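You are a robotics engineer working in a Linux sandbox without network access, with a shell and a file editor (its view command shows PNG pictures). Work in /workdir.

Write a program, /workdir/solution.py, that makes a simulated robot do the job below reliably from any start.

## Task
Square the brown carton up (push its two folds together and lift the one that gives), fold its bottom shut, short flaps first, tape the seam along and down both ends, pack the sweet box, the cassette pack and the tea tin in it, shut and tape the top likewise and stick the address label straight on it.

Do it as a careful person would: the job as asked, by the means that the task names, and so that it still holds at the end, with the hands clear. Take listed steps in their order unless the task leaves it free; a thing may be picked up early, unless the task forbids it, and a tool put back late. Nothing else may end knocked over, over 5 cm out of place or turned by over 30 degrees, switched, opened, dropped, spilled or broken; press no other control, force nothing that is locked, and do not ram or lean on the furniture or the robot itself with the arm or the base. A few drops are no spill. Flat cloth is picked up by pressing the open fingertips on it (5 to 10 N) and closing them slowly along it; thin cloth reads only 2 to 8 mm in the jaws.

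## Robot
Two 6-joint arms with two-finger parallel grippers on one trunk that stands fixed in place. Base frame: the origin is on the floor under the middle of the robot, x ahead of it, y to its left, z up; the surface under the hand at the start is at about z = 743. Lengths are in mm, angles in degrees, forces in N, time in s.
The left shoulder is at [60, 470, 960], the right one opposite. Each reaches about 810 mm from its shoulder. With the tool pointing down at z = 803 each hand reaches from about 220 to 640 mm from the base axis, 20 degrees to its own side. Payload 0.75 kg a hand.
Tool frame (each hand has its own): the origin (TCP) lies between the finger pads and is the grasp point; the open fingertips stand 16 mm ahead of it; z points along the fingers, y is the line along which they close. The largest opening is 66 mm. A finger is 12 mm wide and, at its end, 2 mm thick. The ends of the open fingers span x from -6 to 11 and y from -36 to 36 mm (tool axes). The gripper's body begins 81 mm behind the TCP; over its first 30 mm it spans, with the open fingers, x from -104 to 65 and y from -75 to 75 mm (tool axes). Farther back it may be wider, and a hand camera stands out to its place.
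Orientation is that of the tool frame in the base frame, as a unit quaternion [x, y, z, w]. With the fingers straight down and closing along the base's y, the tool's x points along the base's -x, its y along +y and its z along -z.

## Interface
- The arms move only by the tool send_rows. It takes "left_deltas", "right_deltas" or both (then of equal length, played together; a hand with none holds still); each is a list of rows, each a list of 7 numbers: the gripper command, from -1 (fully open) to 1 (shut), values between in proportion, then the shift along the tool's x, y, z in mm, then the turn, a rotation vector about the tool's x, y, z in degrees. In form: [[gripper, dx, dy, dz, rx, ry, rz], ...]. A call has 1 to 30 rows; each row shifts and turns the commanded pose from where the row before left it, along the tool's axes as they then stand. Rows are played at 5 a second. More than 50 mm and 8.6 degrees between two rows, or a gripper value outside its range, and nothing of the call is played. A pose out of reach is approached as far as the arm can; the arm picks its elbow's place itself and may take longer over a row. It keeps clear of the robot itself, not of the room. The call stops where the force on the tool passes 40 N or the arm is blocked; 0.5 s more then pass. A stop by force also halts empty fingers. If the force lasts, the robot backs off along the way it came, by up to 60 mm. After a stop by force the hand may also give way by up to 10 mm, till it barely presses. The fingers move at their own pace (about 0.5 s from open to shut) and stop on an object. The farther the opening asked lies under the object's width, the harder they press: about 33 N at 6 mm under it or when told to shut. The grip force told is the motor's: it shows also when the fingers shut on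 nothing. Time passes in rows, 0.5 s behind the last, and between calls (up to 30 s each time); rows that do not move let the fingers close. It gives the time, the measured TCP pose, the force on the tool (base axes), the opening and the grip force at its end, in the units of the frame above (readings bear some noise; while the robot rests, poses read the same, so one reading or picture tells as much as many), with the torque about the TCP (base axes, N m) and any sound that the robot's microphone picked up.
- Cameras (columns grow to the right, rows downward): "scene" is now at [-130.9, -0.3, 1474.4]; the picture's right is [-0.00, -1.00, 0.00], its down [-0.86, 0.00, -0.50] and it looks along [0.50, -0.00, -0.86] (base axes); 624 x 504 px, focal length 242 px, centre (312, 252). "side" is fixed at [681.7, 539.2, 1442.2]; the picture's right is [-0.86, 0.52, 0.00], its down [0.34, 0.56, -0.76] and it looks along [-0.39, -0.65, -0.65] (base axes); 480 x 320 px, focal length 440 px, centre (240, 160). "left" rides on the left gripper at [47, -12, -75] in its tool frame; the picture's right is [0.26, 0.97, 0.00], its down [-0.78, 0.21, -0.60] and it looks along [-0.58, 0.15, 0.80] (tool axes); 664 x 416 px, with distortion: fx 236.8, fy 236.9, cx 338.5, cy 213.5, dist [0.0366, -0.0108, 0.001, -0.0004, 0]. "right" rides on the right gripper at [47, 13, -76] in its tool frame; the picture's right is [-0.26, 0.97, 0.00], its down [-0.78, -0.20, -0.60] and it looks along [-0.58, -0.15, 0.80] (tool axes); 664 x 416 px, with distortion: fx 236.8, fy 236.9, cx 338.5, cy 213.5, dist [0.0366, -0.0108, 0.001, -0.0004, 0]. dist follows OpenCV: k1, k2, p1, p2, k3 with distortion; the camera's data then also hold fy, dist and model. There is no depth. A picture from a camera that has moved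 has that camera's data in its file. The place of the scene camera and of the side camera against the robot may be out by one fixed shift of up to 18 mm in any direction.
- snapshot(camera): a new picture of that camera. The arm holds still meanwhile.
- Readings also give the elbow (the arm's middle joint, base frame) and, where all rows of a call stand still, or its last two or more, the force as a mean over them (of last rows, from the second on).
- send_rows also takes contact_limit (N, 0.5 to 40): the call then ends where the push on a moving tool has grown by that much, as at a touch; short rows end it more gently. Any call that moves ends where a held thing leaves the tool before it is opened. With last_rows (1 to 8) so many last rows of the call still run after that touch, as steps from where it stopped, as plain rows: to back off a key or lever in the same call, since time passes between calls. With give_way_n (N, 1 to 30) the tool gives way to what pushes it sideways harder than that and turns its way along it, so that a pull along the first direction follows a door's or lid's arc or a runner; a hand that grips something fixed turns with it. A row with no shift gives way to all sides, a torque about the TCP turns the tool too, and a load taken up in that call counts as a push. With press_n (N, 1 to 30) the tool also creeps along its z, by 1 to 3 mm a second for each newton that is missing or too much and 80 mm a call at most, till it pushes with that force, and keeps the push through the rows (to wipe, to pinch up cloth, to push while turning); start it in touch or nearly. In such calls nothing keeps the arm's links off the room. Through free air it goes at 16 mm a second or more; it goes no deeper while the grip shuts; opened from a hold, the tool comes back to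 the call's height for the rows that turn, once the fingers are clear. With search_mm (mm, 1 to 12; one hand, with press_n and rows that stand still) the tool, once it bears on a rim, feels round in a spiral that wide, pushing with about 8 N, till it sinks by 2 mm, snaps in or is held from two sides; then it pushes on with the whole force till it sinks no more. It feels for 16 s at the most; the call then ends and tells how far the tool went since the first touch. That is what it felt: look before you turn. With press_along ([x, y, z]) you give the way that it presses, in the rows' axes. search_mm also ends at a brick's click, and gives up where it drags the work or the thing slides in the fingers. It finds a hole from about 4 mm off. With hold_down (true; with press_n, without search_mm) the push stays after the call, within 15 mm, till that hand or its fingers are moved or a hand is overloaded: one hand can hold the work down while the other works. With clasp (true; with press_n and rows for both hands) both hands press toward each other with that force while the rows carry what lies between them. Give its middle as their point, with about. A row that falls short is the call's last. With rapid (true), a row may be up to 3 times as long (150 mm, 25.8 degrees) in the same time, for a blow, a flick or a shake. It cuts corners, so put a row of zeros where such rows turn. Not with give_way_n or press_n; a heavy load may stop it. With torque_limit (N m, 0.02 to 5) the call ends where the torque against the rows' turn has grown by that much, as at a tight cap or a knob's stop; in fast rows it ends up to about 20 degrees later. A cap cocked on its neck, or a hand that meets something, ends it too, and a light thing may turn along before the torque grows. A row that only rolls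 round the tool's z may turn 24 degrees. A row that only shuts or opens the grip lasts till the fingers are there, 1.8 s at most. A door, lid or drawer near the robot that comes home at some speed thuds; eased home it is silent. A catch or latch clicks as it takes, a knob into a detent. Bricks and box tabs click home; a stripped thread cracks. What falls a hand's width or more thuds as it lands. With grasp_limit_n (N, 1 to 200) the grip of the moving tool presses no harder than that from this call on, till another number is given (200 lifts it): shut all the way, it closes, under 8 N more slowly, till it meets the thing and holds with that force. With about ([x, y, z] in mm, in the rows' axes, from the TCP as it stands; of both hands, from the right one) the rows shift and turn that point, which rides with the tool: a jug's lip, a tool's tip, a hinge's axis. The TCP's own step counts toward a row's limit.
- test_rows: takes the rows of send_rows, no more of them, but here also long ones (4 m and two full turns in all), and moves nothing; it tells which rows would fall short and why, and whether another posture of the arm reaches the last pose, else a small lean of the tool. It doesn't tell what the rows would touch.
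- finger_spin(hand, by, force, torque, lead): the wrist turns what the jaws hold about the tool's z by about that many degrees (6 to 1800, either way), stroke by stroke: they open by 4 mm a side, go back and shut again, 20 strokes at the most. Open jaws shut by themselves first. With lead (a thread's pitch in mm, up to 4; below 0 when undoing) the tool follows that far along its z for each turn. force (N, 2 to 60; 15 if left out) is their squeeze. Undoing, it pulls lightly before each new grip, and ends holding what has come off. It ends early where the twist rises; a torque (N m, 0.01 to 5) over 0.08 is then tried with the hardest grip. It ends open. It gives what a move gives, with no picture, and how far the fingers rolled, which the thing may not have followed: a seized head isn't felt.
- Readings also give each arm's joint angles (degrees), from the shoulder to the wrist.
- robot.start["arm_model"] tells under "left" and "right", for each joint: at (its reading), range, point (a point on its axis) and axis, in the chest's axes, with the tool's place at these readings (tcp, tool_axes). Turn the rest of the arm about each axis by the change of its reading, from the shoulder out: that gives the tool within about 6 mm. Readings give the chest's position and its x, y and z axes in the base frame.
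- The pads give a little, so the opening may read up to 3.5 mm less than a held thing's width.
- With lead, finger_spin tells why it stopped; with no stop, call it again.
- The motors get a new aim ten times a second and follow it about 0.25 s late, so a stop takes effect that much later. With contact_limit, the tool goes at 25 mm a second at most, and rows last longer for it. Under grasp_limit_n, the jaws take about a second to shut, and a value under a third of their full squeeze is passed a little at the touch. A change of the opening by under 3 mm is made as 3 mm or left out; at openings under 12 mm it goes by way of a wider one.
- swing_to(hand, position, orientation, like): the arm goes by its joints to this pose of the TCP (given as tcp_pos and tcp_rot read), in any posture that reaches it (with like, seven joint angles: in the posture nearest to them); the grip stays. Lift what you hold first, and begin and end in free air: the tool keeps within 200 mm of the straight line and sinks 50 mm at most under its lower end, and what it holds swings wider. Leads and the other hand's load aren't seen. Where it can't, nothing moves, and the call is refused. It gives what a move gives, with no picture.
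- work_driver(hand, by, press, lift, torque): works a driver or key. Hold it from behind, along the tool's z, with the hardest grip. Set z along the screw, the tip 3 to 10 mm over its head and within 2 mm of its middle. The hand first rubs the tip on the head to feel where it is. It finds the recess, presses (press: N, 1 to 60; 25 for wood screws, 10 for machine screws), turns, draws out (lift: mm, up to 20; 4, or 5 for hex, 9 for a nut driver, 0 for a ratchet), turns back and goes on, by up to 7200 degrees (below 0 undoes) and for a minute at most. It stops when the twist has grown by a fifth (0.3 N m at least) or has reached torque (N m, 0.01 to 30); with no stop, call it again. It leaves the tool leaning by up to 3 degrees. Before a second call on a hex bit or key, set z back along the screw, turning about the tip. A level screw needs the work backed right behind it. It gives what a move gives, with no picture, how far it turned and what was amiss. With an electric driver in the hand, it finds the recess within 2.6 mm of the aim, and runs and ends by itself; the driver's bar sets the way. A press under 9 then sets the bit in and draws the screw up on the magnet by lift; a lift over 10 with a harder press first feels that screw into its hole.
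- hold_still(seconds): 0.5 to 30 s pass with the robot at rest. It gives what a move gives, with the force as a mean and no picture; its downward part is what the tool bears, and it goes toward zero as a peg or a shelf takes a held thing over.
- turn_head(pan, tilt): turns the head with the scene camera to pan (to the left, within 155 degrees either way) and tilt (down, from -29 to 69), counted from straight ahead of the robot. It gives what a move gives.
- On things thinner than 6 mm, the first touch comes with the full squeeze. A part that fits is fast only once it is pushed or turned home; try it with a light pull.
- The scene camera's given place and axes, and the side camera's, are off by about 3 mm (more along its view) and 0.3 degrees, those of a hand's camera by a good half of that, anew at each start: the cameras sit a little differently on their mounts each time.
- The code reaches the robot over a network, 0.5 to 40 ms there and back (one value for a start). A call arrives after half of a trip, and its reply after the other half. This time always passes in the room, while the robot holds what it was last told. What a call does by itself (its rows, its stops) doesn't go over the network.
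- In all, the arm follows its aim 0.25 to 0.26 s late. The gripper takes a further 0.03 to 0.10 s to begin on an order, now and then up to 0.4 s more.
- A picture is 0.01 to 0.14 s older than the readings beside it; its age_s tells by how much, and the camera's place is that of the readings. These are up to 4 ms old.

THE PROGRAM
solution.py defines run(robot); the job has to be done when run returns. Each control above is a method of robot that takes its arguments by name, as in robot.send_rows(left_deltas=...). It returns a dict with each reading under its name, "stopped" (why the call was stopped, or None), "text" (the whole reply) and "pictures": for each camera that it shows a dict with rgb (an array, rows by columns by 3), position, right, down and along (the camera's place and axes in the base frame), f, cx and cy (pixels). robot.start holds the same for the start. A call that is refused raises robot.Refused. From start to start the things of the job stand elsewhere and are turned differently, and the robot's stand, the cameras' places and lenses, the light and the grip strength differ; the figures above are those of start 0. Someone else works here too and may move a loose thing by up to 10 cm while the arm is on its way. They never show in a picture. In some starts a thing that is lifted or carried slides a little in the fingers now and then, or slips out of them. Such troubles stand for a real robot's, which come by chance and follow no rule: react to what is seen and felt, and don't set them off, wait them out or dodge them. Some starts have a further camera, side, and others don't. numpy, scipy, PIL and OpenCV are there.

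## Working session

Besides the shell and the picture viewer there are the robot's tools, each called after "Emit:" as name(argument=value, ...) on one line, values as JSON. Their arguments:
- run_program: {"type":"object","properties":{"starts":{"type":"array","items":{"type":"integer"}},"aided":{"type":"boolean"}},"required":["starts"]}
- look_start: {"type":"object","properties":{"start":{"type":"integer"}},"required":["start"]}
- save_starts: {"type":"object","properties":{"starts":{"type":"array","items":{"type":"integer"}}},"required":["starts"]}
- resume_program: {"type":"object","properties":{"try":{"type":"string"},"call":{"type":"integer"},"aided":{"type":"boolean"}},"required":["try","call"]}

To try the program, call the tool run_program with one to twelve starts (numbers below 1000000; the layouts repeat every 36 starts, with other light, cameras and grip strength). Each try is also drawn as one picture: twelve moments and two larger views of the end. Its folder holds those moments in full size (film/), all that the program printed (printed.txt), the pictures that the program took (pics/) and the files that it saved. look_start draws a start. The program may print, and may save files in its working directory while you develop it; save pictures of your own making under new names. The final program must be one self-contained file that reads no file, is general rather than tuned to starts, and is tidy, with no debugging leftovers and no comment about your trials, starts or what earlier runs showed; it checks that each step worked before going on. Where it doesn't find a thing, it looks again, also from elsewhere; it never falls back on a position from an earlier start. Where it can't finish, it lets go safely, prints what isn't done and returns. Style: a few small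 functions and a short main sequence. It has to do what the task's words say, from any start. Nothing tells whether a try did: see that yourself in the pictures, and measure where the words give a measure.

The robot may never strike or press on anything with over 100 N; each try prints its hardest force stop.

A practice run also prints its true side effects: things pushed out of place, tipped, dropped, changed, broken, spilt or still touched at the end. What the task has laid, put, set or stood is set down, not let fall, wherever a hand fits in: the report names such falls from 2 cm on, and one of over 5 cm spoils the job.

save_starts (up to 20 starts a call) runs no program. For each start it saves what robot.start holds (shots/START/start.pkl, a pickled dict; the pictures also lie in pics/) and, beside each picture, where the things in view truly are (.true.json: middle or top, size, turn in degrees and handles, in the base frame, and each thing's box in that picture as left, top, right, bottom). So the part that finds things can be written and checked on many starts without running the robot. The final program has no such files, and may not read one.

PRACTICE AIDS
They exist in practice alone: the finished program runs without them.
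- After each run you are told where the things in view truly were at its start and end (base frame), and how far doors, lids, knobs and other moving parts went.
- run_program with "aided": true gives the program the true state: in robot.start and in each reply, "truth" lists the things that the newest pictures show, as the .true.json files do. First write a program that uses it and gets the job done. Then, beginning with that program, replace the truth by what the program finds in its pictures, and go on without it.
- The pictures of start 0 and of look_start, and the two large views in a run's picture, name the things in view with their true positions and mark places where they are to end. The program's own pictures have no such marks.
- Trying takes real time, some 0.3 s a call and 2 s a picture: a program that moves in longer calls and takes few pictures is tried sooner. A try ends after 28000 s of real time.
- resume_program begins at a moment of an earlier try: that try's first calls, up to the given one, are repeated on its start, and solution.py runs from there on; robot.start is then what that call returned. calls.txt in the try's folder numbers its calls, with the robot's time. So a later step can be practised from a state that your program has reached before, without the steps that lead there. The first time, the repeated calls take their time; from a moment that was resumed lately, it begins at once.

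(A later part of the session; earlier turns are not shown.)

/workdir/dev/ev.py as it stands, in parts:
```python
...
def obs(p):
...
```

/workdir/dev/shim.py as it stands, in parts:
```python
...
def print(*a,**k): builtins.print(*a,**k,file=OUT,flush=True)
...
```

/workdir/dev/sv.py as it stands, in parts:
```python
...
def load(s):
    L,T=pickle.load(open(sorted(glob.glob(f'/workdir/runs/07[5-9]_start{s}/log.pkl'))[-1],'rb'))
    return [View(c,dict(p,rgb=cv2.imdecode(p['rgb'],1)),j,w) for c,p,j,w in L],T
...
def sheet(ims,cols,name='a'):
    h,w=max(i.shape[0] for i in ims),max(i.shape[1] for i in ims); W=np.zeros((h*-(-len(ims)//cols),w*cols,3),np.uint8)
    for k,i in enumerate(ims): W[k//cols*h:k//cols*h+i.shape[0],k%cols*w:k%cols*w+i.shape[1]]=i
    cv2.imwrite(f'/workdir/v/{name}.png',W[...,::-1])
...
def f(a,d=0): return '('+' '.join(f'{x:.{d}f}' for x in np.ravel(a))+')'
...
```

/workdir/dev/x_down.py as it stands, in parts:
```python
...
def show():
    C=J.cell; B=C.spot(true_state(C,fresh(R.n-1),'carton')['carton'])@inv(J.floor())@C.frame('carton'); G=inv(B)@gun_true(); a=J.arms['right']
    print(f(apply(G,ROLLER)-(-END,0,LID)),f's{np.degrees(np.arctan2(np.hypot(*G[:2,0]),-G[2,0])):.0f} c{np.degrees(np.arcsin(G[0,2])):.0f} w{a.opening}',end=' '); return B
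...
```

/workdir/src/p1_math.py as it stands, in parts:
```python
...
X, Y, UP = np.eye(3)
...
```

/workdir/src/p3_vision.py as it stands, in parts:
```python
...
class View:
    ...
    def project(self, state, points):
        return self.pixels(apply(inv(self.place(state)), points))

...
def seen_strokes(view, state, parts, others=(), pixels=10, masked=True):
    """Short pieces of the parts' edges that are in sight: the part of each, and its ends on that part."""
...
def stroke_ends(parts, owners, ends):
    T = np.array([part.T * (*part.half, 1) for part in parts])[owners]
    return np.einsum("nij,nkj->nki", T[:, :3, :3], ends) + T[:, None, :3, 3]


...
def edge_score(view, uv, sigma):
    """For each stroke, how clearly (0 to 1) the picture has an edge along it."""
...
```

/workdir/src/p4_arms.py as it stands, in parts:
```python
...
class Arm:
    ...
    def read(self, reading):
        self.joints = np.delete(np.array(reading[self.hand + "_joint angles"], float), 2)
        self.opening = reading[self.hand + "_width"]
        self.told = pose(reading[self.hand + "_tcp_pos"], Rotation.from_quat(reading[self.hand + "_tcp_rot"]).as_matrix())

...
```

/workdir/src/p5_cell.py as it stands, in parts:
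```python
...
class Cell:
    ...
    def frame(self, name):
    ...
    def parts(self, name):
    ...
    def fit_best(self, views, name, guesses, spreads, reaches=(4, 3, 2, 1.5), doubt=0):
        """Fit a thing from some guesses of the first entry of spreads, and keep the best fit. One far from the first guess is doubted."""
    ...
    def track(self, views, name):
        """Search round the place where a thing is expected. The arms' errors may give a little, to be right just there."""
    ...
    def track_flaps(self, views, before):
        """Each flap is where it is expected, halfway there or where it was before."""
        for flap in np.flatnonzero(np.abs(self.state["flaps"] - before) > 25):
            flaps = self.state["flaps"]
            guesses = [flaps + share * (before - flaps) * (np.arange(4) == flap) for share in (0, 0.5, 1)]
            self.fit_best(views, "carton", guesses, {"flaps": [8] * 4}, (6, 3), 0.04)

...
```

View /workdir/v/a.png

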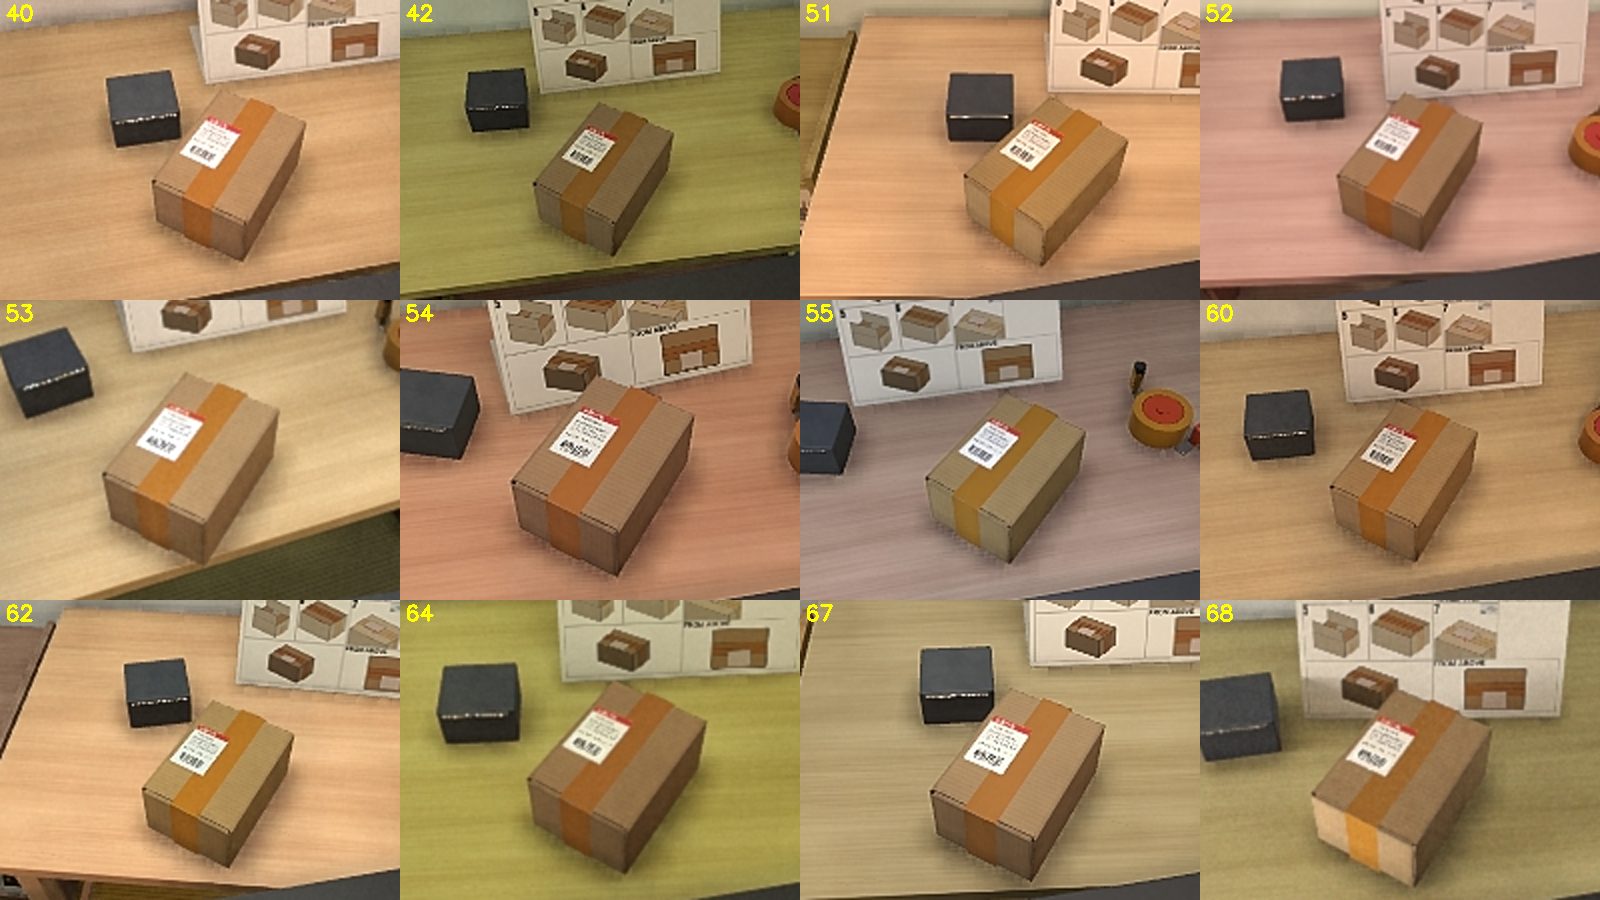

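View /workdir/runs/119_start51/film.png

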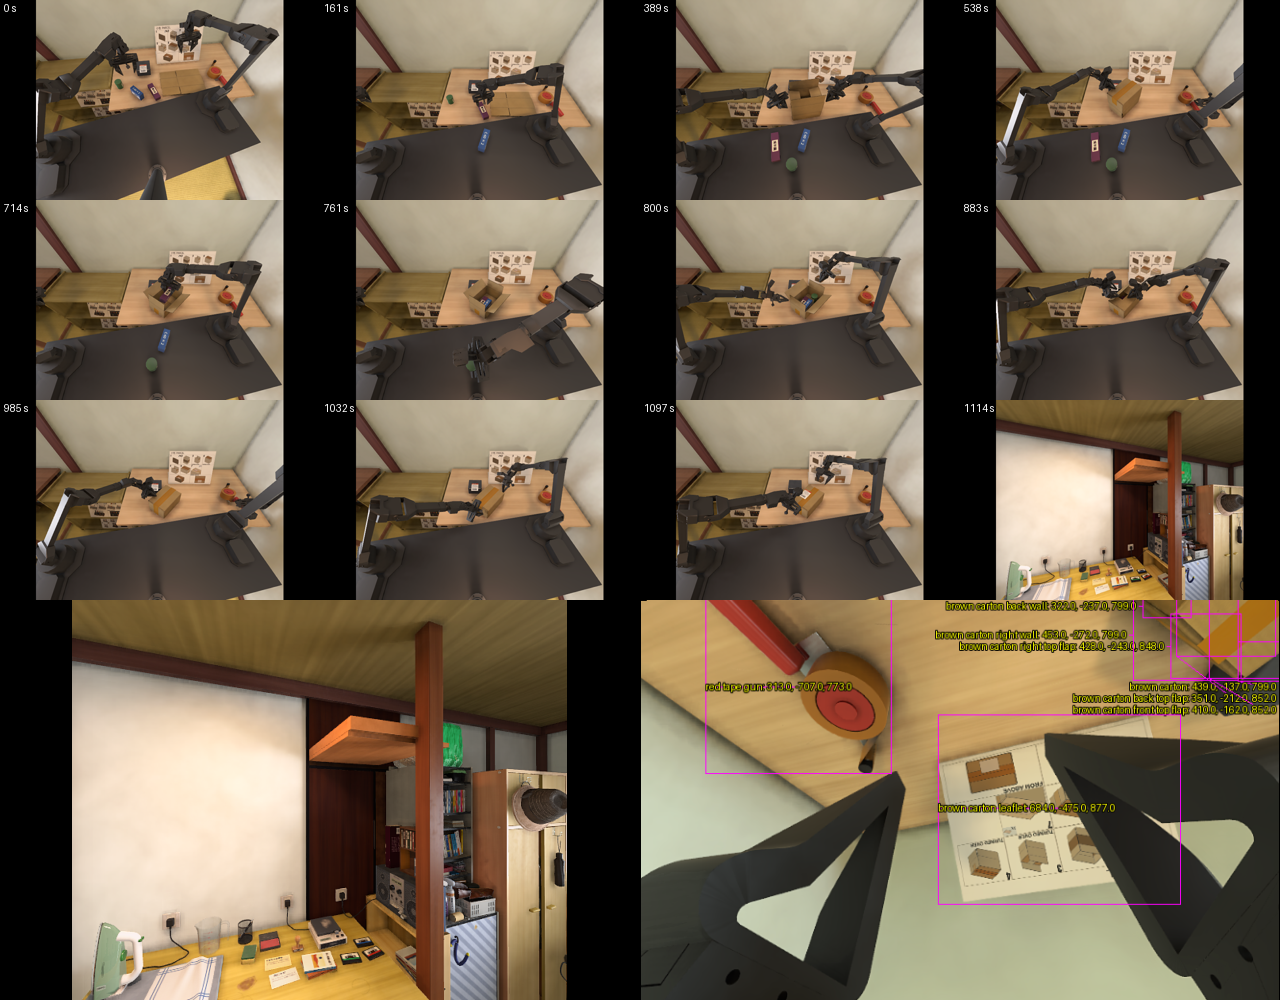

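```bash
cd /workdir && cat dev/ev.py; cat dev/harness.py; cat /tmp/d3.py; ls dev
```

```text
exec(open('/workdir/dev/sv.py').read())
import copy
def obs(p):
    if not p.endswith('pkl'): r,n=p.split('/'); p=glob.glob(f'/workdir/runs/{r.replace("_","_start")}/obs{int(n):03d}.pkl')[0]
    o=pickle.load(open(p,'rb')); o['id']=p.split('/')[-2].replace('start','')+'/'+str(int(p[-7:-4]))
    if o['kind']=='survey': return o,None,None
    C=cell(0); b=copy.deepcopy(o['before']); C.state.update(b.pop('state')); C.__dict__.update(b); C.toppled={k:v if isinstance(v,tuple) else (90,0) if v and k in GOODS else None for k,v in C.toppled.items()}
    if 'lower' in b:
        C.flipped=b['lower']>0; C.taped=o['step'] in(11,20,21) or o['step']==12 and not C.flipped
        if C.taped or C.flipped: C.state['square'][0]=90
    if o['kind']=='held': o['loads'][o['hand']]=(o['name'],GUN_HELD if o['name']=='tape gun' else o['grip'])
    for h,(n,g) in o['loads'].items(): C.arms[h].load=load_of(n,g) if n else NO_LOAD
    V=[View(c,dict(p,rgb=cv2.imdecode(p['rgb'],1)),j,w) for c,p,j,w in o['views']]
    for h in SIDE: C.arms[h].joints=V[0].joints[h]; C.arms[h].opening=V[0].widths[h]
    return o,C,V
def allobs(pat,kind,names=None):
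    for p in sorted(glob.glob(f'/workdir/runs/{pat}*/obs*.pkl')):
        o=pickle.load(open(p,'rb'))
        if o['kind']==kind and (not names or o['name'] in names) and len(o['true']): yield obs(p)
def errs(C,o): return {k:C.state[k]-v for k,v in o['true'].items()}
def why(C,hand,paths,parts,load=NO_LOAD,top=4):
    out=[]
    for i,path in enumerate(paths):
        k,Q=C.arms.rate(hand,path,parts,load); aims=[a for l in path.values() for a in l]; m,r=arm_balls(hand,Q,max(a.width or 0 for a in aims),load.balls); D=distance(m,parts)-r-5
        L=np.minimum(Q-LOWEST,HIGHEST-Q); c={f'q{L.min(0).argmin()+1}@{L.min(1).argmin()}/{len(Q)}':L.min(),f'ball{D.min(0).argmin()}{f(m.reshape(-1,3)[D.argmin()])}':D.min()/2,'low':(m[...,2]-r)[:,:BODY_BALLS].min()-C.state['table'][3],'swing':(90-abs(np.diff(Q[:,3],prepend=Q[0,3])).max())/5,'q5~0':abs(Q[:,4]).min()-5}
        out.append((k,f'#{i}:'+' '.join(f'{n}={v:.0f}' for n,v in c.items() if v<6)))
    return ' | '.join(s for k,s in sorted(out,reverse=True)[:top])
def layout(s):
    C=cell(s); S=pickle.load(open(f'/workdir/dev/st/L{s}.pkl','rb')); C.state.update(S); C.wood=BROWN; return C
import base64,copy
STAMP=[0]; LOG=[]; VIEWS=[]
def fresh(n0): return {k:t for k,t in R.T.items() if t['n']>n0}
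def cstate(C): return dict(state=copy.deepcopy(C.state),**{k:copy.deepcopy(v) for k,v in C.__dict__.items() if k not in('state','arms','robot','views')})
_snap=Cell.snap
def snap(C,c):
    v=_snap(C,c); VIEWS.append((c,dict(v.picture,rgb=cv2.imencode('.jpg',v.rgb,[1,96,cv2.IMWRITE_JPEG_SAMPLING_FACTOR,0x111111])[1]),v.joints,v.widths)); return v
Cell.snap=snap
def loads(C): return {h:(C.arms[h].load.name,C.arms[h].load.grip) for h in SIDE}
def keep(**k): LOG.append(0); pickle.dump(dict(k,views=VIEWS[:],step=STAMP[0],call=R.n,loads=loads(J.cell)),open(f'obs{len(LOG):03d}.pkl','wb')); VIEWS.clear()
_loc,_held,_sur=Cell.locate,Cell.locate_held,Cell.survey
def survey(C):
    _sur(C); keep(kind='survey',T=R.T,after=cstate(C))
    E={n:[(C.state[k]-v)[:3] for k,v in true_state(C,R.T,n).items() if k==n] for n in THINGS}
    print(' dz',f(C.state['table'][3]-R.T['sweet box']['foot_top_z'][0],1),*[n[:4]+f(e) for n,e in E.items() if np.abs(e).max(initial=0)>3.5])
def locate(C,n,*h,**k):
    n0=R.n; VIEWS.clear(); before=cstate(C); trouble=None; out=None
    try: out=_loc(C,n,*h,**k)
    except Failed as e: trouble=e
    T=fresh(n0); ts=true_state(C,T,n) if T else {}; keep(kind='locate',name=n,kw=k,before=before,after=cstate(C),T=T,true=ts)
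    E={k:C.state[k]-v for k,v in ts.items()}; bad=any(abs(e[:2 if n=='tea tin' else 4]).max()>(20 if k=='flaps' else 12) for k,e in E.items() if not(k=='flaps' and C.taped)); mv=norm(C.state[n][:2]-before['state'][n][:2])
    if mv>25: print(f'[o{len(LOG)} {n[:4]} moved {mv:.0f}]',end=' ')
    if VERB or bad or trouble: print(f'  o{len(LOG)}',n[:5],*[f(v[:3] if k==n else v) for k,v in ts.items()],*(['err',*map(f,E.values())] if bad and TRUTH<2 else []),trouble or '')
    if TRUTH>1 or TRUTH and (bad or trouble): C.state.update(ts)
    elif trouble: raise trouble
    return out
def held(C,h):
    n,g=C.arms[h].load[:2]; n0=R.n; VIEWS.clear(); before=cstate(C); _held(C,h); G=C.arms[h].load.grip; T=fresh(n0); t=true_grip(C,T,h,n,G); keep(kind='held',name=n,hand=h,grip=g,got=G,before=before,T=T,true=t)
    p=ROLLER if n=='tape gun' else UP*20; e=apply(inv(G),p)-apply(inv(t),p); d=apply(inv(G),p)-apply(inv(g),p)
    if norm(e)>9 or norm(d)>12: print(f'  o{len(LOG)} held',n[:5],'slid',f(d),'err',f(e),end=' ')
Cell.locate,Cell.locate_held,Cell.survey=locate,held,survey
_rec=Job.recover
def recover(J,n,h):
    C=J.cell; n0=R.n; VIEWS.clear(); before=cstate(C)
    try: _rec(J,n,h)
    finally: T=fresh(n0); t=T.get(TN.get(n,n),{}); keep(kind='seek',name=n,before=before,T=T,true={}); print(f'  o{len(LOG)} sought',n[:5],f(C.state[n]),C.toppled.get(n),*[t.get(k,'') for k in('centre','yaw','tilt')])
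Job.recover=recover
_sk=Cell.seek
def seek(C,V,n): s=_sk(C,V,n); print(f'[seek {s:.2f}',C.toppled[n],end='] '); return s
Cell.seek=seek
_ro=Cell.rolled
def rolled(C,fl):
    n0=R.n; VIEWS.clear(); before=cstate(C); ok=_ro(C,fl); T=fresh(n0); ts=true_state(C,T,'carton'); keep(kind='locate',name='carton',kw={},before=before,after=cstate(C),T=T,true=ts)
    print('r'+f((C.state['carton']-before['state']['carton'])[:3])+'!'*(not ok),end=' '); return ok
Cell.rolled=rolled
_tg=Cell.tape_gaps
def tg(C):
    g=_tg(C)
    if len(g): print('[gaps',len(g),f(g[[0,-1]]-END),end='] ')
    return g
Cell.tape_gaps=tg
_tf=Cell.track_flaps
def tf(C,V,b):
    a=C.state['flaps'].copy(); _tf(C,V,b)
    if np.abs(a-C.state['flaps']).max()>15: print('[flaps',f(a),f(C.state['flaps']),end='] ')
Cell.track_flaps=tf
def mark(J,*tag):
    x=[R.T.get('left wall',{}).get('now')]; a=J.arms['right']
    if a.load.name=='tape gun':
        g=true_grip(J.cell,R.T,'right','tape gun',a.load.grip); C=J.cell; B=C.spot(true_state(C,fresh(R.n-1),'carton')['carton'])@inv(J.floor())@C.frame('carton'); x=['rol',f(apply(inv(B)@a.tool@inv(g),ROLLER)-UP*LID),R.T['red tape gun']['tilt'],f(g[:3,3]),a.opening]
    print(' m',*tag,R.n,*[f(R.last[h+'_wrist_force'])+f((J.arms[h].tool-J.arms[h].aim)[:3,3]) for h in SIDE],*x)
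Job.mark=mark
_gr=Job.ground
def ground(J,P):
    Q=_gr(J,P); print('g'+f([(Q[h]['feel'][0].T-P[h]['feel'][0].T)[2,3] for h in P]),end=' '); return Q
Job.ground=ground
_lg=Job.let_go
def let_go(J,hs):
    import sys; e=sys.exc_info()[1]; print('FAILED',str(e)[:70],*[fr.name for fr in traceback.extract_tb(e.__traceback__)][1:4]); J.cell.snap('scene'); FAILS.append(0)
    if len(FAILS)>MAXF: raise KeyError('too many failures')
    _lg(J,hs)
Job.let_go=let_go; FAILS=[]
_call=Arms.call; JL=[]
def call(A,c,**k):
    r=_call(A,c,**k)
    for h in SIDE:
        a=A[h]
        if h+'_deltas' in k: JL.append((h,R.n,STAMP[0],a.load.weight,norm(a.force),a.sent,a.joints,a.meant,a.way,False))
    return r
Arms.call=call
_le=Arms.learn
def learn(A,*hs):
    for h in hs: a=A[h]; JL.append((h,R.n,STAMP[0],a.load.weight,norm(a.force),a.sent,a.joints,a.meant,a.way,True))
    _le(A,*hs)
Arms.learn=learn
_fo=Arms.follow
def follow(A,paths,**legs):
    for k,v in legs.items():
        if STAMP[0] in FILM:
            P={h:p[k] for h,p in paths.items() if k in p}; n=len([*P.values()][0])
            for i in range(0,n,EVERY):
                A.move(v,**{h:p[i:i+EVERY] for h,p in P.items()}); n0=R.n; R.snapshot(camera='side' if SIDECAM else 'scene'); A['right'].load.name or print(*map(f,true_state(J.cell,fresh(n0),'carton').values()),end=''); mark(J,k,i)
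            if k=='near': A.learn(*P)
            continue
        _fo(A,paths,**{k:v})
        if STAMP[0] in MARK: mark(J,k)
Arms.follow=follow
_Plan=Plan
def Plan(C):
    global PLAN
    if CK: PLAN=_Plan.__new__(_Plan); PLAN.__dict__.update(CK['plan'],cell=C)
    else: PLAN=_Plan(C); print(f' plan {PLAN.rating:.0f}',f(PLAN.gun),f(PLAN.square),f(PLAN.tape))
    return PLAN
_seq=sequence
def sequence(job):
    global J
    J=job; C=job.cell
    if CK:
        C.state.update(CK['cell'].pop('state')); C.__dict__.update(CK['cell']); job.__dict__.update(CK['job'])
        for h in SIDE:
            a=job.arms[h]; a.__dict__.update(CK[h]); a.load=Load(*a.load)
    for i,step in enumerate(_seq(job)):
        if CK and i<CK['i']: continue
        if i>=STOP: return
        STAMP[0]=i; print(f'{i}:{step[1].__name__}@{R.n+(CK["n"] if CK else 0)}',end=' ')
        if i: pickle.dump(dict(i=i,n=R.n+(CK['n'] if CK else 0),cell=cstate(C),job={k:v for k,v in job.__dict__.items() if k not in('cell','arms','state')},plan={k:v for k,v in PLAN.__dict__.items() if k!='cell'},**{h:{k:tuple(v) if k=='load' else v for k,v in job.arms[h].__dict__.items() if k!='state'} for h in SIDE}),open(f'ck{i}.pkl','wb'))
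        yield step
_run=globals().get('run')
def run(robot):
    global R,SIDECAM
    try: robot.snapshot(camera='side'); SIDECAM=True
    except Exception: SIDECAM=False
    R=Rec(robot); R.n=int(SIDECAM); t0=time.process_time()
    try:
        if _run: _run(R)
        else:
            for what,step,*a in sequence(Job(R)): step(*a)
    except Failed as e: print('FAILED',e,[fr.name for fr in traceback.extract_tb(e.__traceback__)][1:])
    except Exception as e: print(repr(e),[(x.name,x.lineno) for x in traceback.extract_tb(e.__traceback__)][-4:])
    R.snapshot(camera='scene'); SIDECAM and R.snapshot(camera='side'); R.turn_head(pan=150,tilt=0); R.snapshot(camera='scene')
    pickle.dump(JL,open('joints.pkl','wb')); print('cpu',round(time.process_time()-t0),'t',R.last.get('t'))
exec(open('/workdir/dev/ev.py').read())
for d in sorted(sum([glob.glob(f'/workdir/runs/{r}_start*') for r in sys.argv[1:]],[])):
    try: JL=pickle.load(open(d+'/joints.pkl','rb'))
    except Exception: continue
    O=[o for o in (pickle.load(open(p,'rb')) for p in sorted(glob.glob(d+'/obs*.pkl'))) if o['step']==10]; txt=open(d+'/out.txt').read()
    if len(O)<2: continue
    a,b=O[-2:]; S=a['after']['state']; B=[pose((*c[:2],S['table'][3]+STAND),rot(UP*c[2])) for c in (S['carton'],a['true']['carton'],b['true']['carton'])]
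    out=[]
    for h in SIDE:
        x=[x for x in JL if x[0]==h and not x[-1] and x[1]==a['call']+1][0]
        out.append(f((inv(B[0])@forward(h,x[6]+S[h])-inv(B[0])@forward(h,x[7]+S[h]))[:3,3]))
    print(d[-11:].replace('start',''),a['call'],re.search(r'dz (\S+)',txt)[1],*out,'boxerr',f((inv(B[1])@B[0])[:2,3]),'moved',f((inv(B[1])@B[2])[:2,3]),f(b['true']['square']),'true',f(b['true']['flaps'][[3,1]]),'seen',re.findall(r'\[flaps.*?\]',txt)[:1])
ba.py
bot1.py
box1.py
cal1.py
cal2.py
cal3.py
dims.pkl
dog.py
down.py
dry.py
dry2.py
e_1.py
e_2.py
e_3.py
e_4.py
e_cal.py
e_label_ok.py
e_pack_ok.py
e_short_ok.py
e_sq.py
e_sq_ok.py
e_sqvar.py
e_survey.py
e_tape1.py
e_tape_ok.py
e_thr.py
e_top.py
ed.py
ends.py
ev.py
gun1.py
harness.py
idx.py
jl.py
kin.py
lay.py
lg.py
lib0.py
mont.py
near.py
ob.py
obm.py
off.py
ol.py
plan_test.py
rect.py
shim.py
st
stiff.py
survey_test.py
sv.py
t_cell.py
t_drift.py
t_fr.py
t_held.py
t_loc.py
t_pass.py
t_show.py
t_state.py
t_sur.py
top.py
truth.py
views.py
vis.py
x_down.py
```

```bash
cd /workdir && cat dev/sv.py | head -60; cat > dev/t_flap.py <<'E'
exec(open('/workdir/dev/ev.py').read())
runs=sys.argv[1].split(','); stepsel=[int(s) for s in sys.argv[2].split(',')]
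def tf(C,views,before,sh,doubt=0.04,reaches=(6,3)):
    for flap in np.flatnonzero(np.abs(C.state["flaps"] - before) > 25):
        flaps = C.state["flaps"]
        guesses = [flaps + share * (before - flaps) * (np.arange(4) == flap) for share in sh]
        C.fit_best(views, "carton", guesses, {"flaps": [8] * 4}, reaches, doubt)
for d in sorted(sum([glob.glob(f'/workdir/runs/{r}_start*') for r in runs],[])):
    P=sorted(glob.glob(d+'/obs*.pkl')); prev=None
    for p in P:
        o=pickle.load(open(p,'rb'))
        if o['kind']=='locate' and o['name']=='carton' and o['step'] in stepsel and prev is not None and 'flaps' in o['true'] and np.abs(o['before']['state']['flaps']-prev).max()>25:
            res=[]
            for sh in ((0,.5,1),(0,-.15,.5,1)):
                o,C,V=obs(p); C.track(V,'carton'); t=C.state['flaps'].copy(); tf(C,V,prev,sh); res.append(C.state['flaps'].copy())
            print(o['id'],o['step'],'true',f(o['true']['flaps']),'track',f(t),*map(f,res),flush=True)
        if 'after' in o: prev=o['after']['state']['flaps'].copy()
E
OMP_NUM_THREADS=1 timeout 560 python3 dev/t_flap.py 118,119 10
```

```text
import sys; sys.excepthook=lambda t,e,b:print(t.__name__,e,[(x.filename[-12:],x.lineno) for x in __import__("traceback").extract_tb(b,99)][-4:])
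import sys,pickle,glob,time
for f in sorted(glob.glob('/workdir/src/p[1-9]*.py')): exec(compile(open(f).read(),f,'exec'))
np.set_printoptions(precision=1,suppress=True,linewidth=200)
def load(s):
    L,T=pickle.load(open(sorted(glob.glob(f'/workdir/runs/07[5-9]_start{s}/log.pkl'))[-1],'rb'))
    return [View(c,dict(p,rgb=cv2.imdecode(p['rgb'],1)),j,w) for c,p,j,w in L],T
def show(view,state,parts,sc=1,crop=None,others=()):
    im=cv2.resize(view.rgb,None,fx=sc,fy=sc,interpolation=cv2.INTER_CUBIC)
    uv=view.project(state,stroke_ends(parts,*seen_strokes(view,state,parts,others)))
    for a,b in (uv+.5)*sc-.5: cv2.line(im,tuple(((a*.7+b*.3)*16).astype(int).tolist()),tuple(((a*.3+b*.7)*16).astype(int).tolist()),(0,255,0),1,cv2.LINE_AA,4)
    return im if crop is None else im[int(crop[1]*sc):int(crop[3]*sc),int(crop[0]*sc):int(crop[2]*sc)]
def sheet(ims,cols,name='a'):
    h,w=max(i.shape[0] for i in ims),max(i.shape[1] for i in ims); W=np.zeros((h*-(-len(ims)//cols),w*cols,3),np.uint8)
    for k,i in enumerate(ims): W[k//cols*h:k//cols*h+i.shape[0],k%cols*w:k%cols*w+i.shape[1]]=i
    cv2.imwrite(f'/workdir/v/{name}.png',W[...,::-1])
TN={'tape gun':'red tape gun','feeder':'label feeder','carton':'brown carton'}
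def tru(T,n):
    t=T.get(TN.get(n,n))
    if t is None: return np.full(3,np.nan)
    return np.array([*(np.array(t['centre']))[:2],t['yaw']])
def err(C,T,n): e=C.state[n][:3]-tru(T,n); e[2]=wrap(e[2],180 if n in GOODS else 360)*(n!='tea tin'); return e
def f(a,d=0): return '('+' '.join(f'{x:.{d}f}' for x in np.ravel(a))+')'
def cell(s):
    class Rb: start=pickle.load(open(f'/workdir/shots/{s%36}/start.pkl','rb'))
    return Cell(Rb)
118_36/22 10 true (-1 100 -1 99) track (4 90 -8 90) (4 93 -8 89) (4 93 -8 89)
118_37/22 10 true (0 94 0 76) track (1 90 -1 90) (1 96 -1 75) (1 96 -1 75)
118_38/18 10 true (0 96 0 96) track (4 90 -4 90) (4 92 -4 90) (4 92 -4 90)
118_39/20 10 true (-1 90 -1 88) track (-4 90 1 90) (-4 93 1 59) (-4 93 1 59)
118_40/22 10 true (0 86 0 83) track (-1 90 1 90) (-1 85 1 85) (-1 85 1 85)
118_41/20 10 true (0 89 0 87) track (1 90 2 90) (1 90 2 89) (1 90 2 89)
118_42/24 10 true (-1 93 -1 83) track (3 90 -5 90) (3 86 -5 89) (3 86 -5 89)
118_43/23 10 true (0 91 0 86) track (3 90 -3 90) (4 86 -3 78) (4 86 -3 83)
118_44/22 10 true (0 87 0 87) track (-2 90 1 90) (-2 88 1 90) (-2 88 1 90)
118_47/18 10 true (0 89 0 85) track (4 90 -3 90) (3 88 -3 77) (3 88 -3 77)
118_48/22 10 true (0 90 0 90) track (3 90 -3 90) (3 88 -1 89) (3 88 -1 89)
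119_40/18 10 true (0 89 0 96) track (-2 90 1 90) (-3 89 1 71) (-3 89 1 71)
119_42/25 10 true (-1 99 -1 99) track (2 90 -3 90) (2 100 -3 90) (2 101 -3 99)
119_51/20 10 true (-0 103 -1 103) track (-3 90 -3 90) (-3 87 -3 101) (-3 106 -3 101)
119_52/20 10 true (-1 102 -1 102) track (3 90 -8 90) (3 90 -8 94) (3 90 -8 94)
119_52/21 10 true (-1 102 -1 102) track (2 95 -5 64) (2 96 -4 71) (2 96 -4 71)
119_52/22 10 true (-1 105 -1 105) track (3 90 -8 90) (3 91 -8 80) (3 91 -8 80)
119_53/18 10 true (-1 102 -1 101) track (-0 90 -1 90) (-1 88 -1 99) (-1 104 -1 99)
119_54/22 10 true (0 90 0 93) track (3 90 -3 90) (3 89 -3 91) (3 89 -3 91)
119_55/19 10 true (0 92 0 94) track (3 90 -3 90) (3 90 -3 90) (3 90 -3 90)
119_60/18 10 true (0 92 0 94) track (2 90 -3 90) (3 88 -3 90) (3 88 -3 90)
119_62/22 10 true (-1 98 -1 99) track (-0 90 -3 90) (-0 97 -3 95) (-0 97 -3 95)
119_64/24 10 true (0 91 0 94) track (3 90 -3 90) (3 90 -3 91) (3 90 -3 91)
119_67/20 10 true (-0 101 -1 101) track (-0 90 -0 90) (1 100 -0 99) (1 100 -0 99)
119_68/24 10 true (0 102 0 102) track (3 90 -6 90) (3 92 -6 91) (3 96 -6 99)
```

```bash
cd /workdir && cat > /tmp/v.py <<'E'
exec(open('/workdir/dev/ev.py').read())
ims=[]
for p in sys.argv[1:]:
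    o,C,V=obs(p); C.state.update(o['after']['state']); print(p,f(C.state['flaps']),f(o['true']['flaps']),f(C.state['carton']-o['true']['carton']),C.state['square'],o['true'].get('square'))
    for v in V:
        if v.camera=='scene':
            c=v.project(C.state,C.frame('carton')[:3,3]+UP*40); im=show(v,C.state,C.parts('carton'),3,(c[0]-65,c[1]-52,c[0]+65,c[1]+52))
        else: im=show(v,C.state,C.parts('carton'),.75)
        ims.append(im)
sheet(ims,3)
E
OMP_NUM_THREADS=1 timeout 100 python3 /tmp/v.py 119_52/20 118_39/20 118_37/22 119_40/18
```

```text
119_52/20 (3 90 -7 90) (-1 102 -1 102) (-3 1 0 0) [85.1] [87.4]
118_39/20 (1 90 -5 90) (-1 90 -1 88) (-4 2 -0 0) [87.9] [89.]
118_37/22 (1 90 -1 90) (0 94 0 76) (-0 0 1 0) [87.6] [87.4]
119_40/18 (-3 90 2 90) (0 89 0 96) (0 -2 -0 0) [87.5] [87.8]
```

View /workdir/v/a.png

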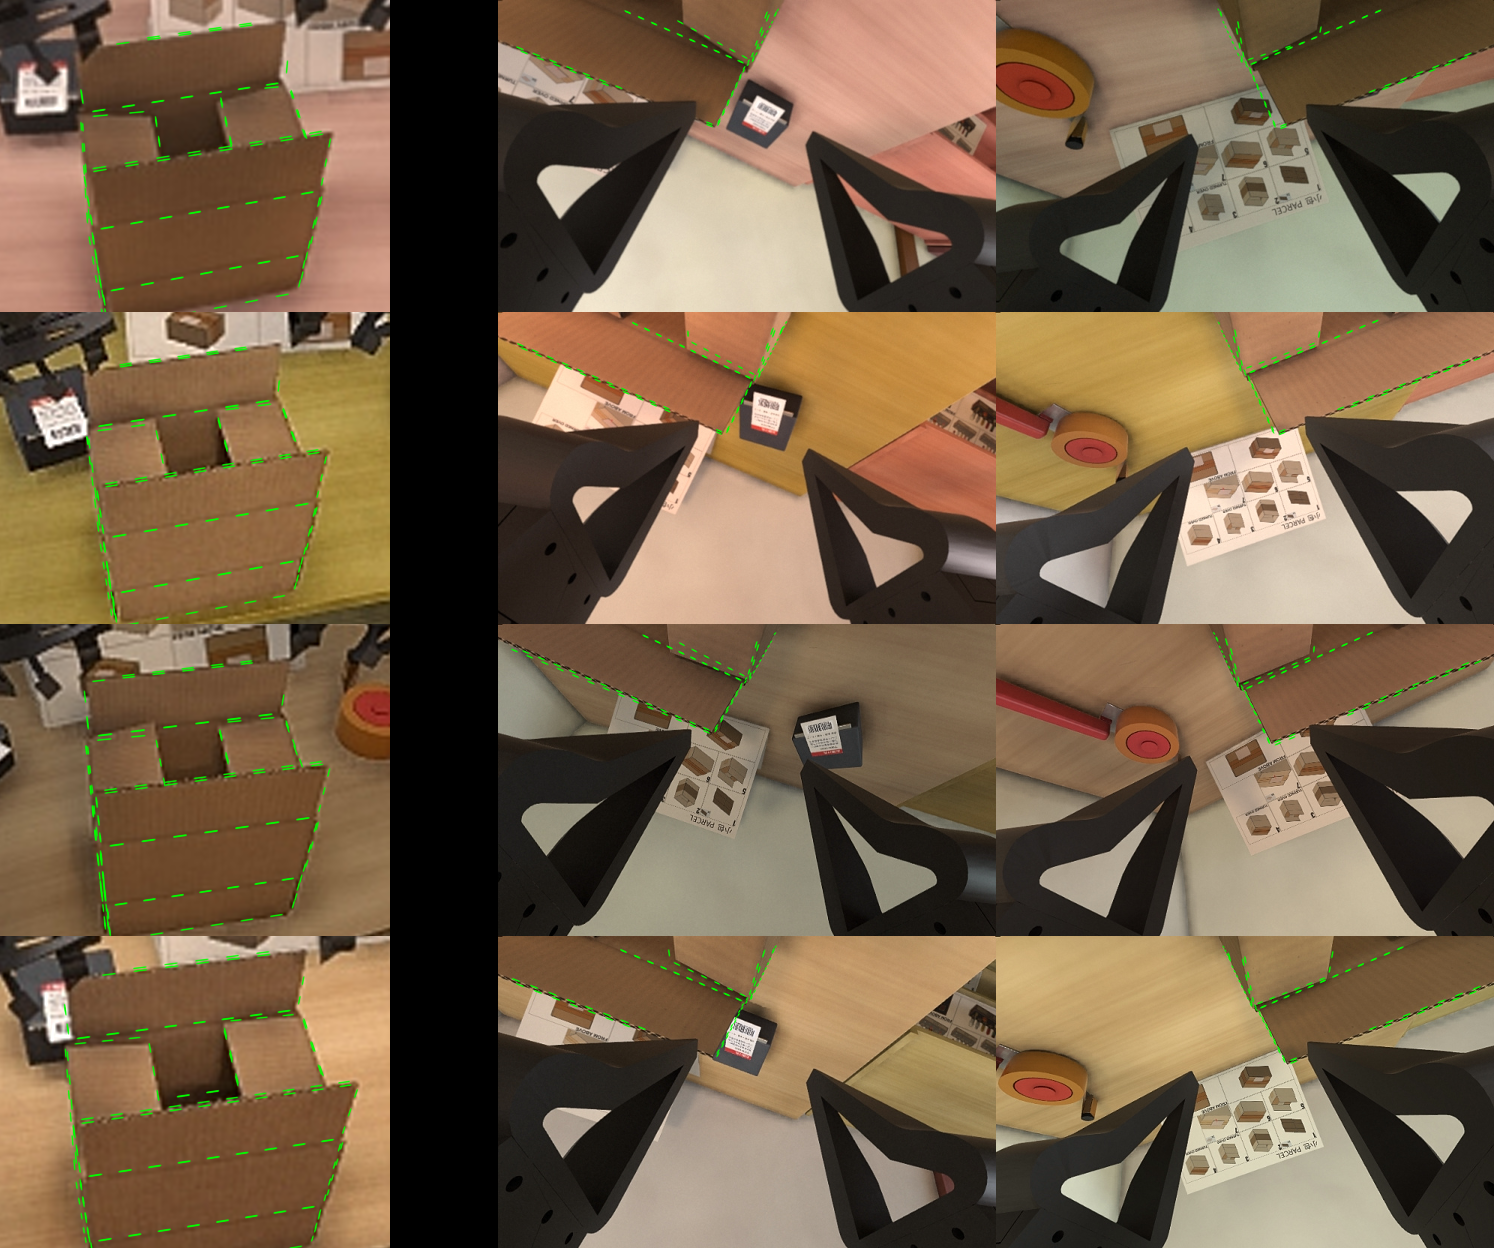

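```bash
cd /workdir && cat > dev/t_flap0.py <<'E'
# cache tracked states for flap checks
exec(open('/workdir/dev/ev.py').read())
runs=sys.argv[1].split(','); out=[]
for d in sorted(sum([glob.glob(f'/workdir/runs/{r}_start*') for r in runs],[])):
    P=sorted(glob.glob(d+'/obs*.pkl')); prev=None; O=[pickle.load(open(p,'rb')) for p in P]
    for i,(p,o) in enumerate(zip(P,O)):
        if o['kind']=='locate' and o['name']=='carton' and o['step'] in (10,11,14,18,19) and prev is not None and 'flaps' in o['true'] and not o['before']['taped']:
            e=o['before']['state']['flaps']
            if np.abs(e-prev).max()>25 and any(x in (90,88,-60) for x in e[np.abs(e-prev)>25]):
                o,C,V=obs(p); C.state.update(copy.deepcopy(o['after']['state'])); t=C.state['flaps'].copy(); C.track_flaps(V,prev)
                out.append((p,prev,C.state['flaps'].copy()))
        if 'after' in o: prev=o['after']['state']['flaps'].copy()
pickle.dump(out,open(f'/tmp/flaps{runs[0]}.pkl','wb')); print(len(out))
E
(OMP_NUM_THREADS=1 timeout 560 python3 dev/t_flap0.py 118,109 &  OMP_NUM_THREADS=1 timeout 560 python3 dev/t_flap0.py 119; wait)
```

```text
86
145
```

```bash
cd /workdir && cat > dev/t_flap1.py <<'E'
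exec(open('/workdir/dev/ev.py').read())
out=[]
for p,prev,old in pickle.load(open(f'/tmp/flaps{sys.argv[1]}.pkl','rb')):
    o,C,V=obs(p); C.state.update(copy.deepcopy(o['after']['state'])); e=o['before']['state']['flaps']; t=C.state['flaps'].copy()
    for k in np.flatnonzero(np.abs(e-prev)>25):
        A=prev[k]+(e[k]-prev[k])*np.arange(0,1.26,1/32); S=np.zeros((len(A),3,2))
        for j,a in enumerate(A):
            C.state['flaps']=t.copy(); C.state['flaps'][k]=a; parts=C.parts('carton'); per=2 if C.flipped else 3; i=int(C.flipped)+per*k+1
            for n,v in enumerate(V):
                ends=stroke_ends(parts[i:i+1],*seen_strokes(v,C.state,parts[i:i+1],parts))
                if len(ends): S[j,n]=edge_score(v,v.project(C.state,ends),1 if n==0 else 2).sum(),len(ends)
        out.append((o['id'],o['step'],k,prev[k],e[k],o['true']['flaps'][k],old[k],A,S))
pickle.dump(out,open(f'/tmp/flapsS{sys.argv[1]}.pkl','wb')); print(len(out))
E
(OMP_NUM_THREADS=1 timeout 560 python3 dev/t_flap1.py 118 &  OMP_NUM_THREADS=1 timeout 560 python3 dev/t_flap1.py 119; wait)
cat > /tmp/f2.py <<'E'
import pickle,numpy as np
D=sum([pickle.load(open(f'/tmp/flapsS{r}.pkl','rb')) for r in (118,119)],[])
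for n0 in (5,15,30):
  for doubt in (0,.15,.3):
    bad={}
    for id,st,k,b,e,t,old,A,S in D:
        s=(S[...,0]/(S[...,1]+n0)).sum(1)*(1-doubt*np.abs(A-e)/abs(e-b)); a=A[s.argmax()]
        x=bad.setdefault((st,k%2),[0,0,0]); x[0]+=1; x[1]+=abs(old-t)>12; x[2]+=abs(a-t)>12
    print(n0,doubt,{(a,int(b)):[int(y) for y in x] for (a,b),x in bad.items()})
E
python3 /tmp/f2.py
```

```text
146
247
5 0 {(10, 1): [72, 10, 7], (11, 0): [102, 1, 30], (14, 0): [64, 0, 1], (18, 1): [62, 0, 1], (18, 0): [31, 0, 0], (19, 0): [62, 0, 20]}
5 0.15 {(10, 1): [72, 10, 4], (11, 0): [102, 1, 27], (14, 0): [64, 0, 1], (18, 1): [62, 0, 1], (18, 0): [31, 0, 0], (19, 0): [62, 0, 17]}
5 0.3 {(10, 1): [72, 10, 4], (11, 0): [102, 1, 20], (14, 0): [64, 0, 2], (18, 1): [62, 0, 1], (18, 0): [31, 0, 0], (19, 0): [62, 0, 15]}
15 0 {(10, 1): [72, 10, 23], (11, 0): [102, 1, 26], (14, 0): [64, 0, 1], (18, 1): [62, 0, 2], (18, 0): [31, 0, 0], (19, 0): [62, 0, 17]}
15 0.15 {(10, 1): [72, 10, 9], (11, 0): [102, 1, 22], (14, 0): [64, 0, 1], (18, 1): [62, 0, 0], (18, 0): [31, 0, 0], (19, 0): [62, 0, 15]}
15 0.3 {(10, 1): [72, 10, 5], (11, 0): [102, 1, 18], (14, 0): [64, 0, 2], (18, 1): [62, 0, 0], (18, 0): [31, 0, 0], (19, 0): [62, 0, 11]}
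30 0 {(10, 1): [72, 10, 36], (11, 0): [102, 1, 24], (14, 0): [64, 0, 1], (18, 1): [62, 0, 3], (18, 0): [31, 0, 0], (19, 0): [62, 0, 15]}
30 0.15 {(10, 1): [72, 10, 17], (11, 0): [102, 1, 18], (14, 0): [64, 0, 1], (18, 1): [62, 0, 1], (18, 0): [31, 0, 0], (19, 0): [62, 0, 9]}
30 0.3 {(10, 1): [72, 10, 7], (11, 0): [102, 1, 15], (14, 0): [64, 0, 2], (18, 1): [62, 0, 0], (18, 0): [31, 0, 0], (19, 0): [62, 0, 8]}
```

```bash
cd /workdir && cat > /tmp/f2.py <<'E'
import pickle,numpy as np
D=sum([pickle.load(open(f'/tmp/flapsS{r}.pkl','rb')) for r in (118,119)],[])
for id,st,k,b,e,t,old,A,S in D:
    if st!=10: continue
    r=[]
    for n0,doubt,vs in ((1,.15,[0,1,2]),(3,.15,[0,1,2]),(3,.15,[0]),(3,.15,[1,2])):
        s=(S[...,0]/(S[...,1]+n0))[:,vs].sum(1)*(1-doubt*np.abs(A-e)/abs(e-b)); r.append(A[s.argmax()])
    s=S[...,0].sum(1)/(S[...,1].sum(1)+3)*(1-doubt*np.abs(A-e)/abs(e-b)); r.append(A[s.argmax()])
    if np.abs(np.array([old,*r])-t).max()>8 or t<84: print(id,k,'true %.0f old %.0f'%(t,old),np.round(r))
E
python3 /tmp/f2.py
```

```text
109_14/18 3 true 86 old 81 [76. 76. 84. 76. 76.]
109_23/18 3 true 83 old 86 [82. 87. 87. 87. 87.]
109_40/18 1 true -1 old 90 [ 84.  84. 101.  84.  84.]
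109_40/18 3 true 0 old 90 [90. 90.  0. 90. 90.]
109_40/22 3 true 0 old 90 [87. 87.  1. 68. 87.]
118_36/22 1 true 100 old 91 [96. 96. 93. 96. 96.]
118_36/22 3 true 99 old 89 [90. 90. 90. 90. 90.]
118_37/22 3 true 76 old 75 [76. 76. 79. 76. 76.]
118_38/18 3 true 96 old 90 [93. 93. 87. 93. 93.]
118_40/22 3 true 83 old 85 [84. 84. 87. 84. 87.]
118_42/24 3 true 83 old 89 [79. 79. 82. 76. 79.]
119_42/25 1 true 99 old 86 [101. 101.  98. 101. 101.]
119_42/25 3 true 99 old 90 [90. 87. 87. 90. 87.]
119_51/20 1 true 103 old 87 [107. 107. 107.  98. 107.]
119_52/20 1 true 102 old 95 [96. 96. 17. 96. 96.]
119_52/20 3 true 102 old 64 [90. 90. 90. 87. 90.]
119_52/22 3 true 105 old 80 [94. 90. 96. 88. 90.]
119_53/18 1 true 102 old 89 [104. 104. 104.  84. 104.]
119_60/18 1 true 92 old 85 [87. 87. 90. 84. 87.]
119_60/18 3 true 94 old 85 [84. 84. 90. 84. 84.]
119_62/22 3 true 99 old 65 [96. 96. 87. 96. 96.]
119_68/24 1 true 102 old 93 [101. 101.  98. 101. 101.]
119_68/24 3 true 102 old 0 [96. 96.  3. 96. 96.]
```

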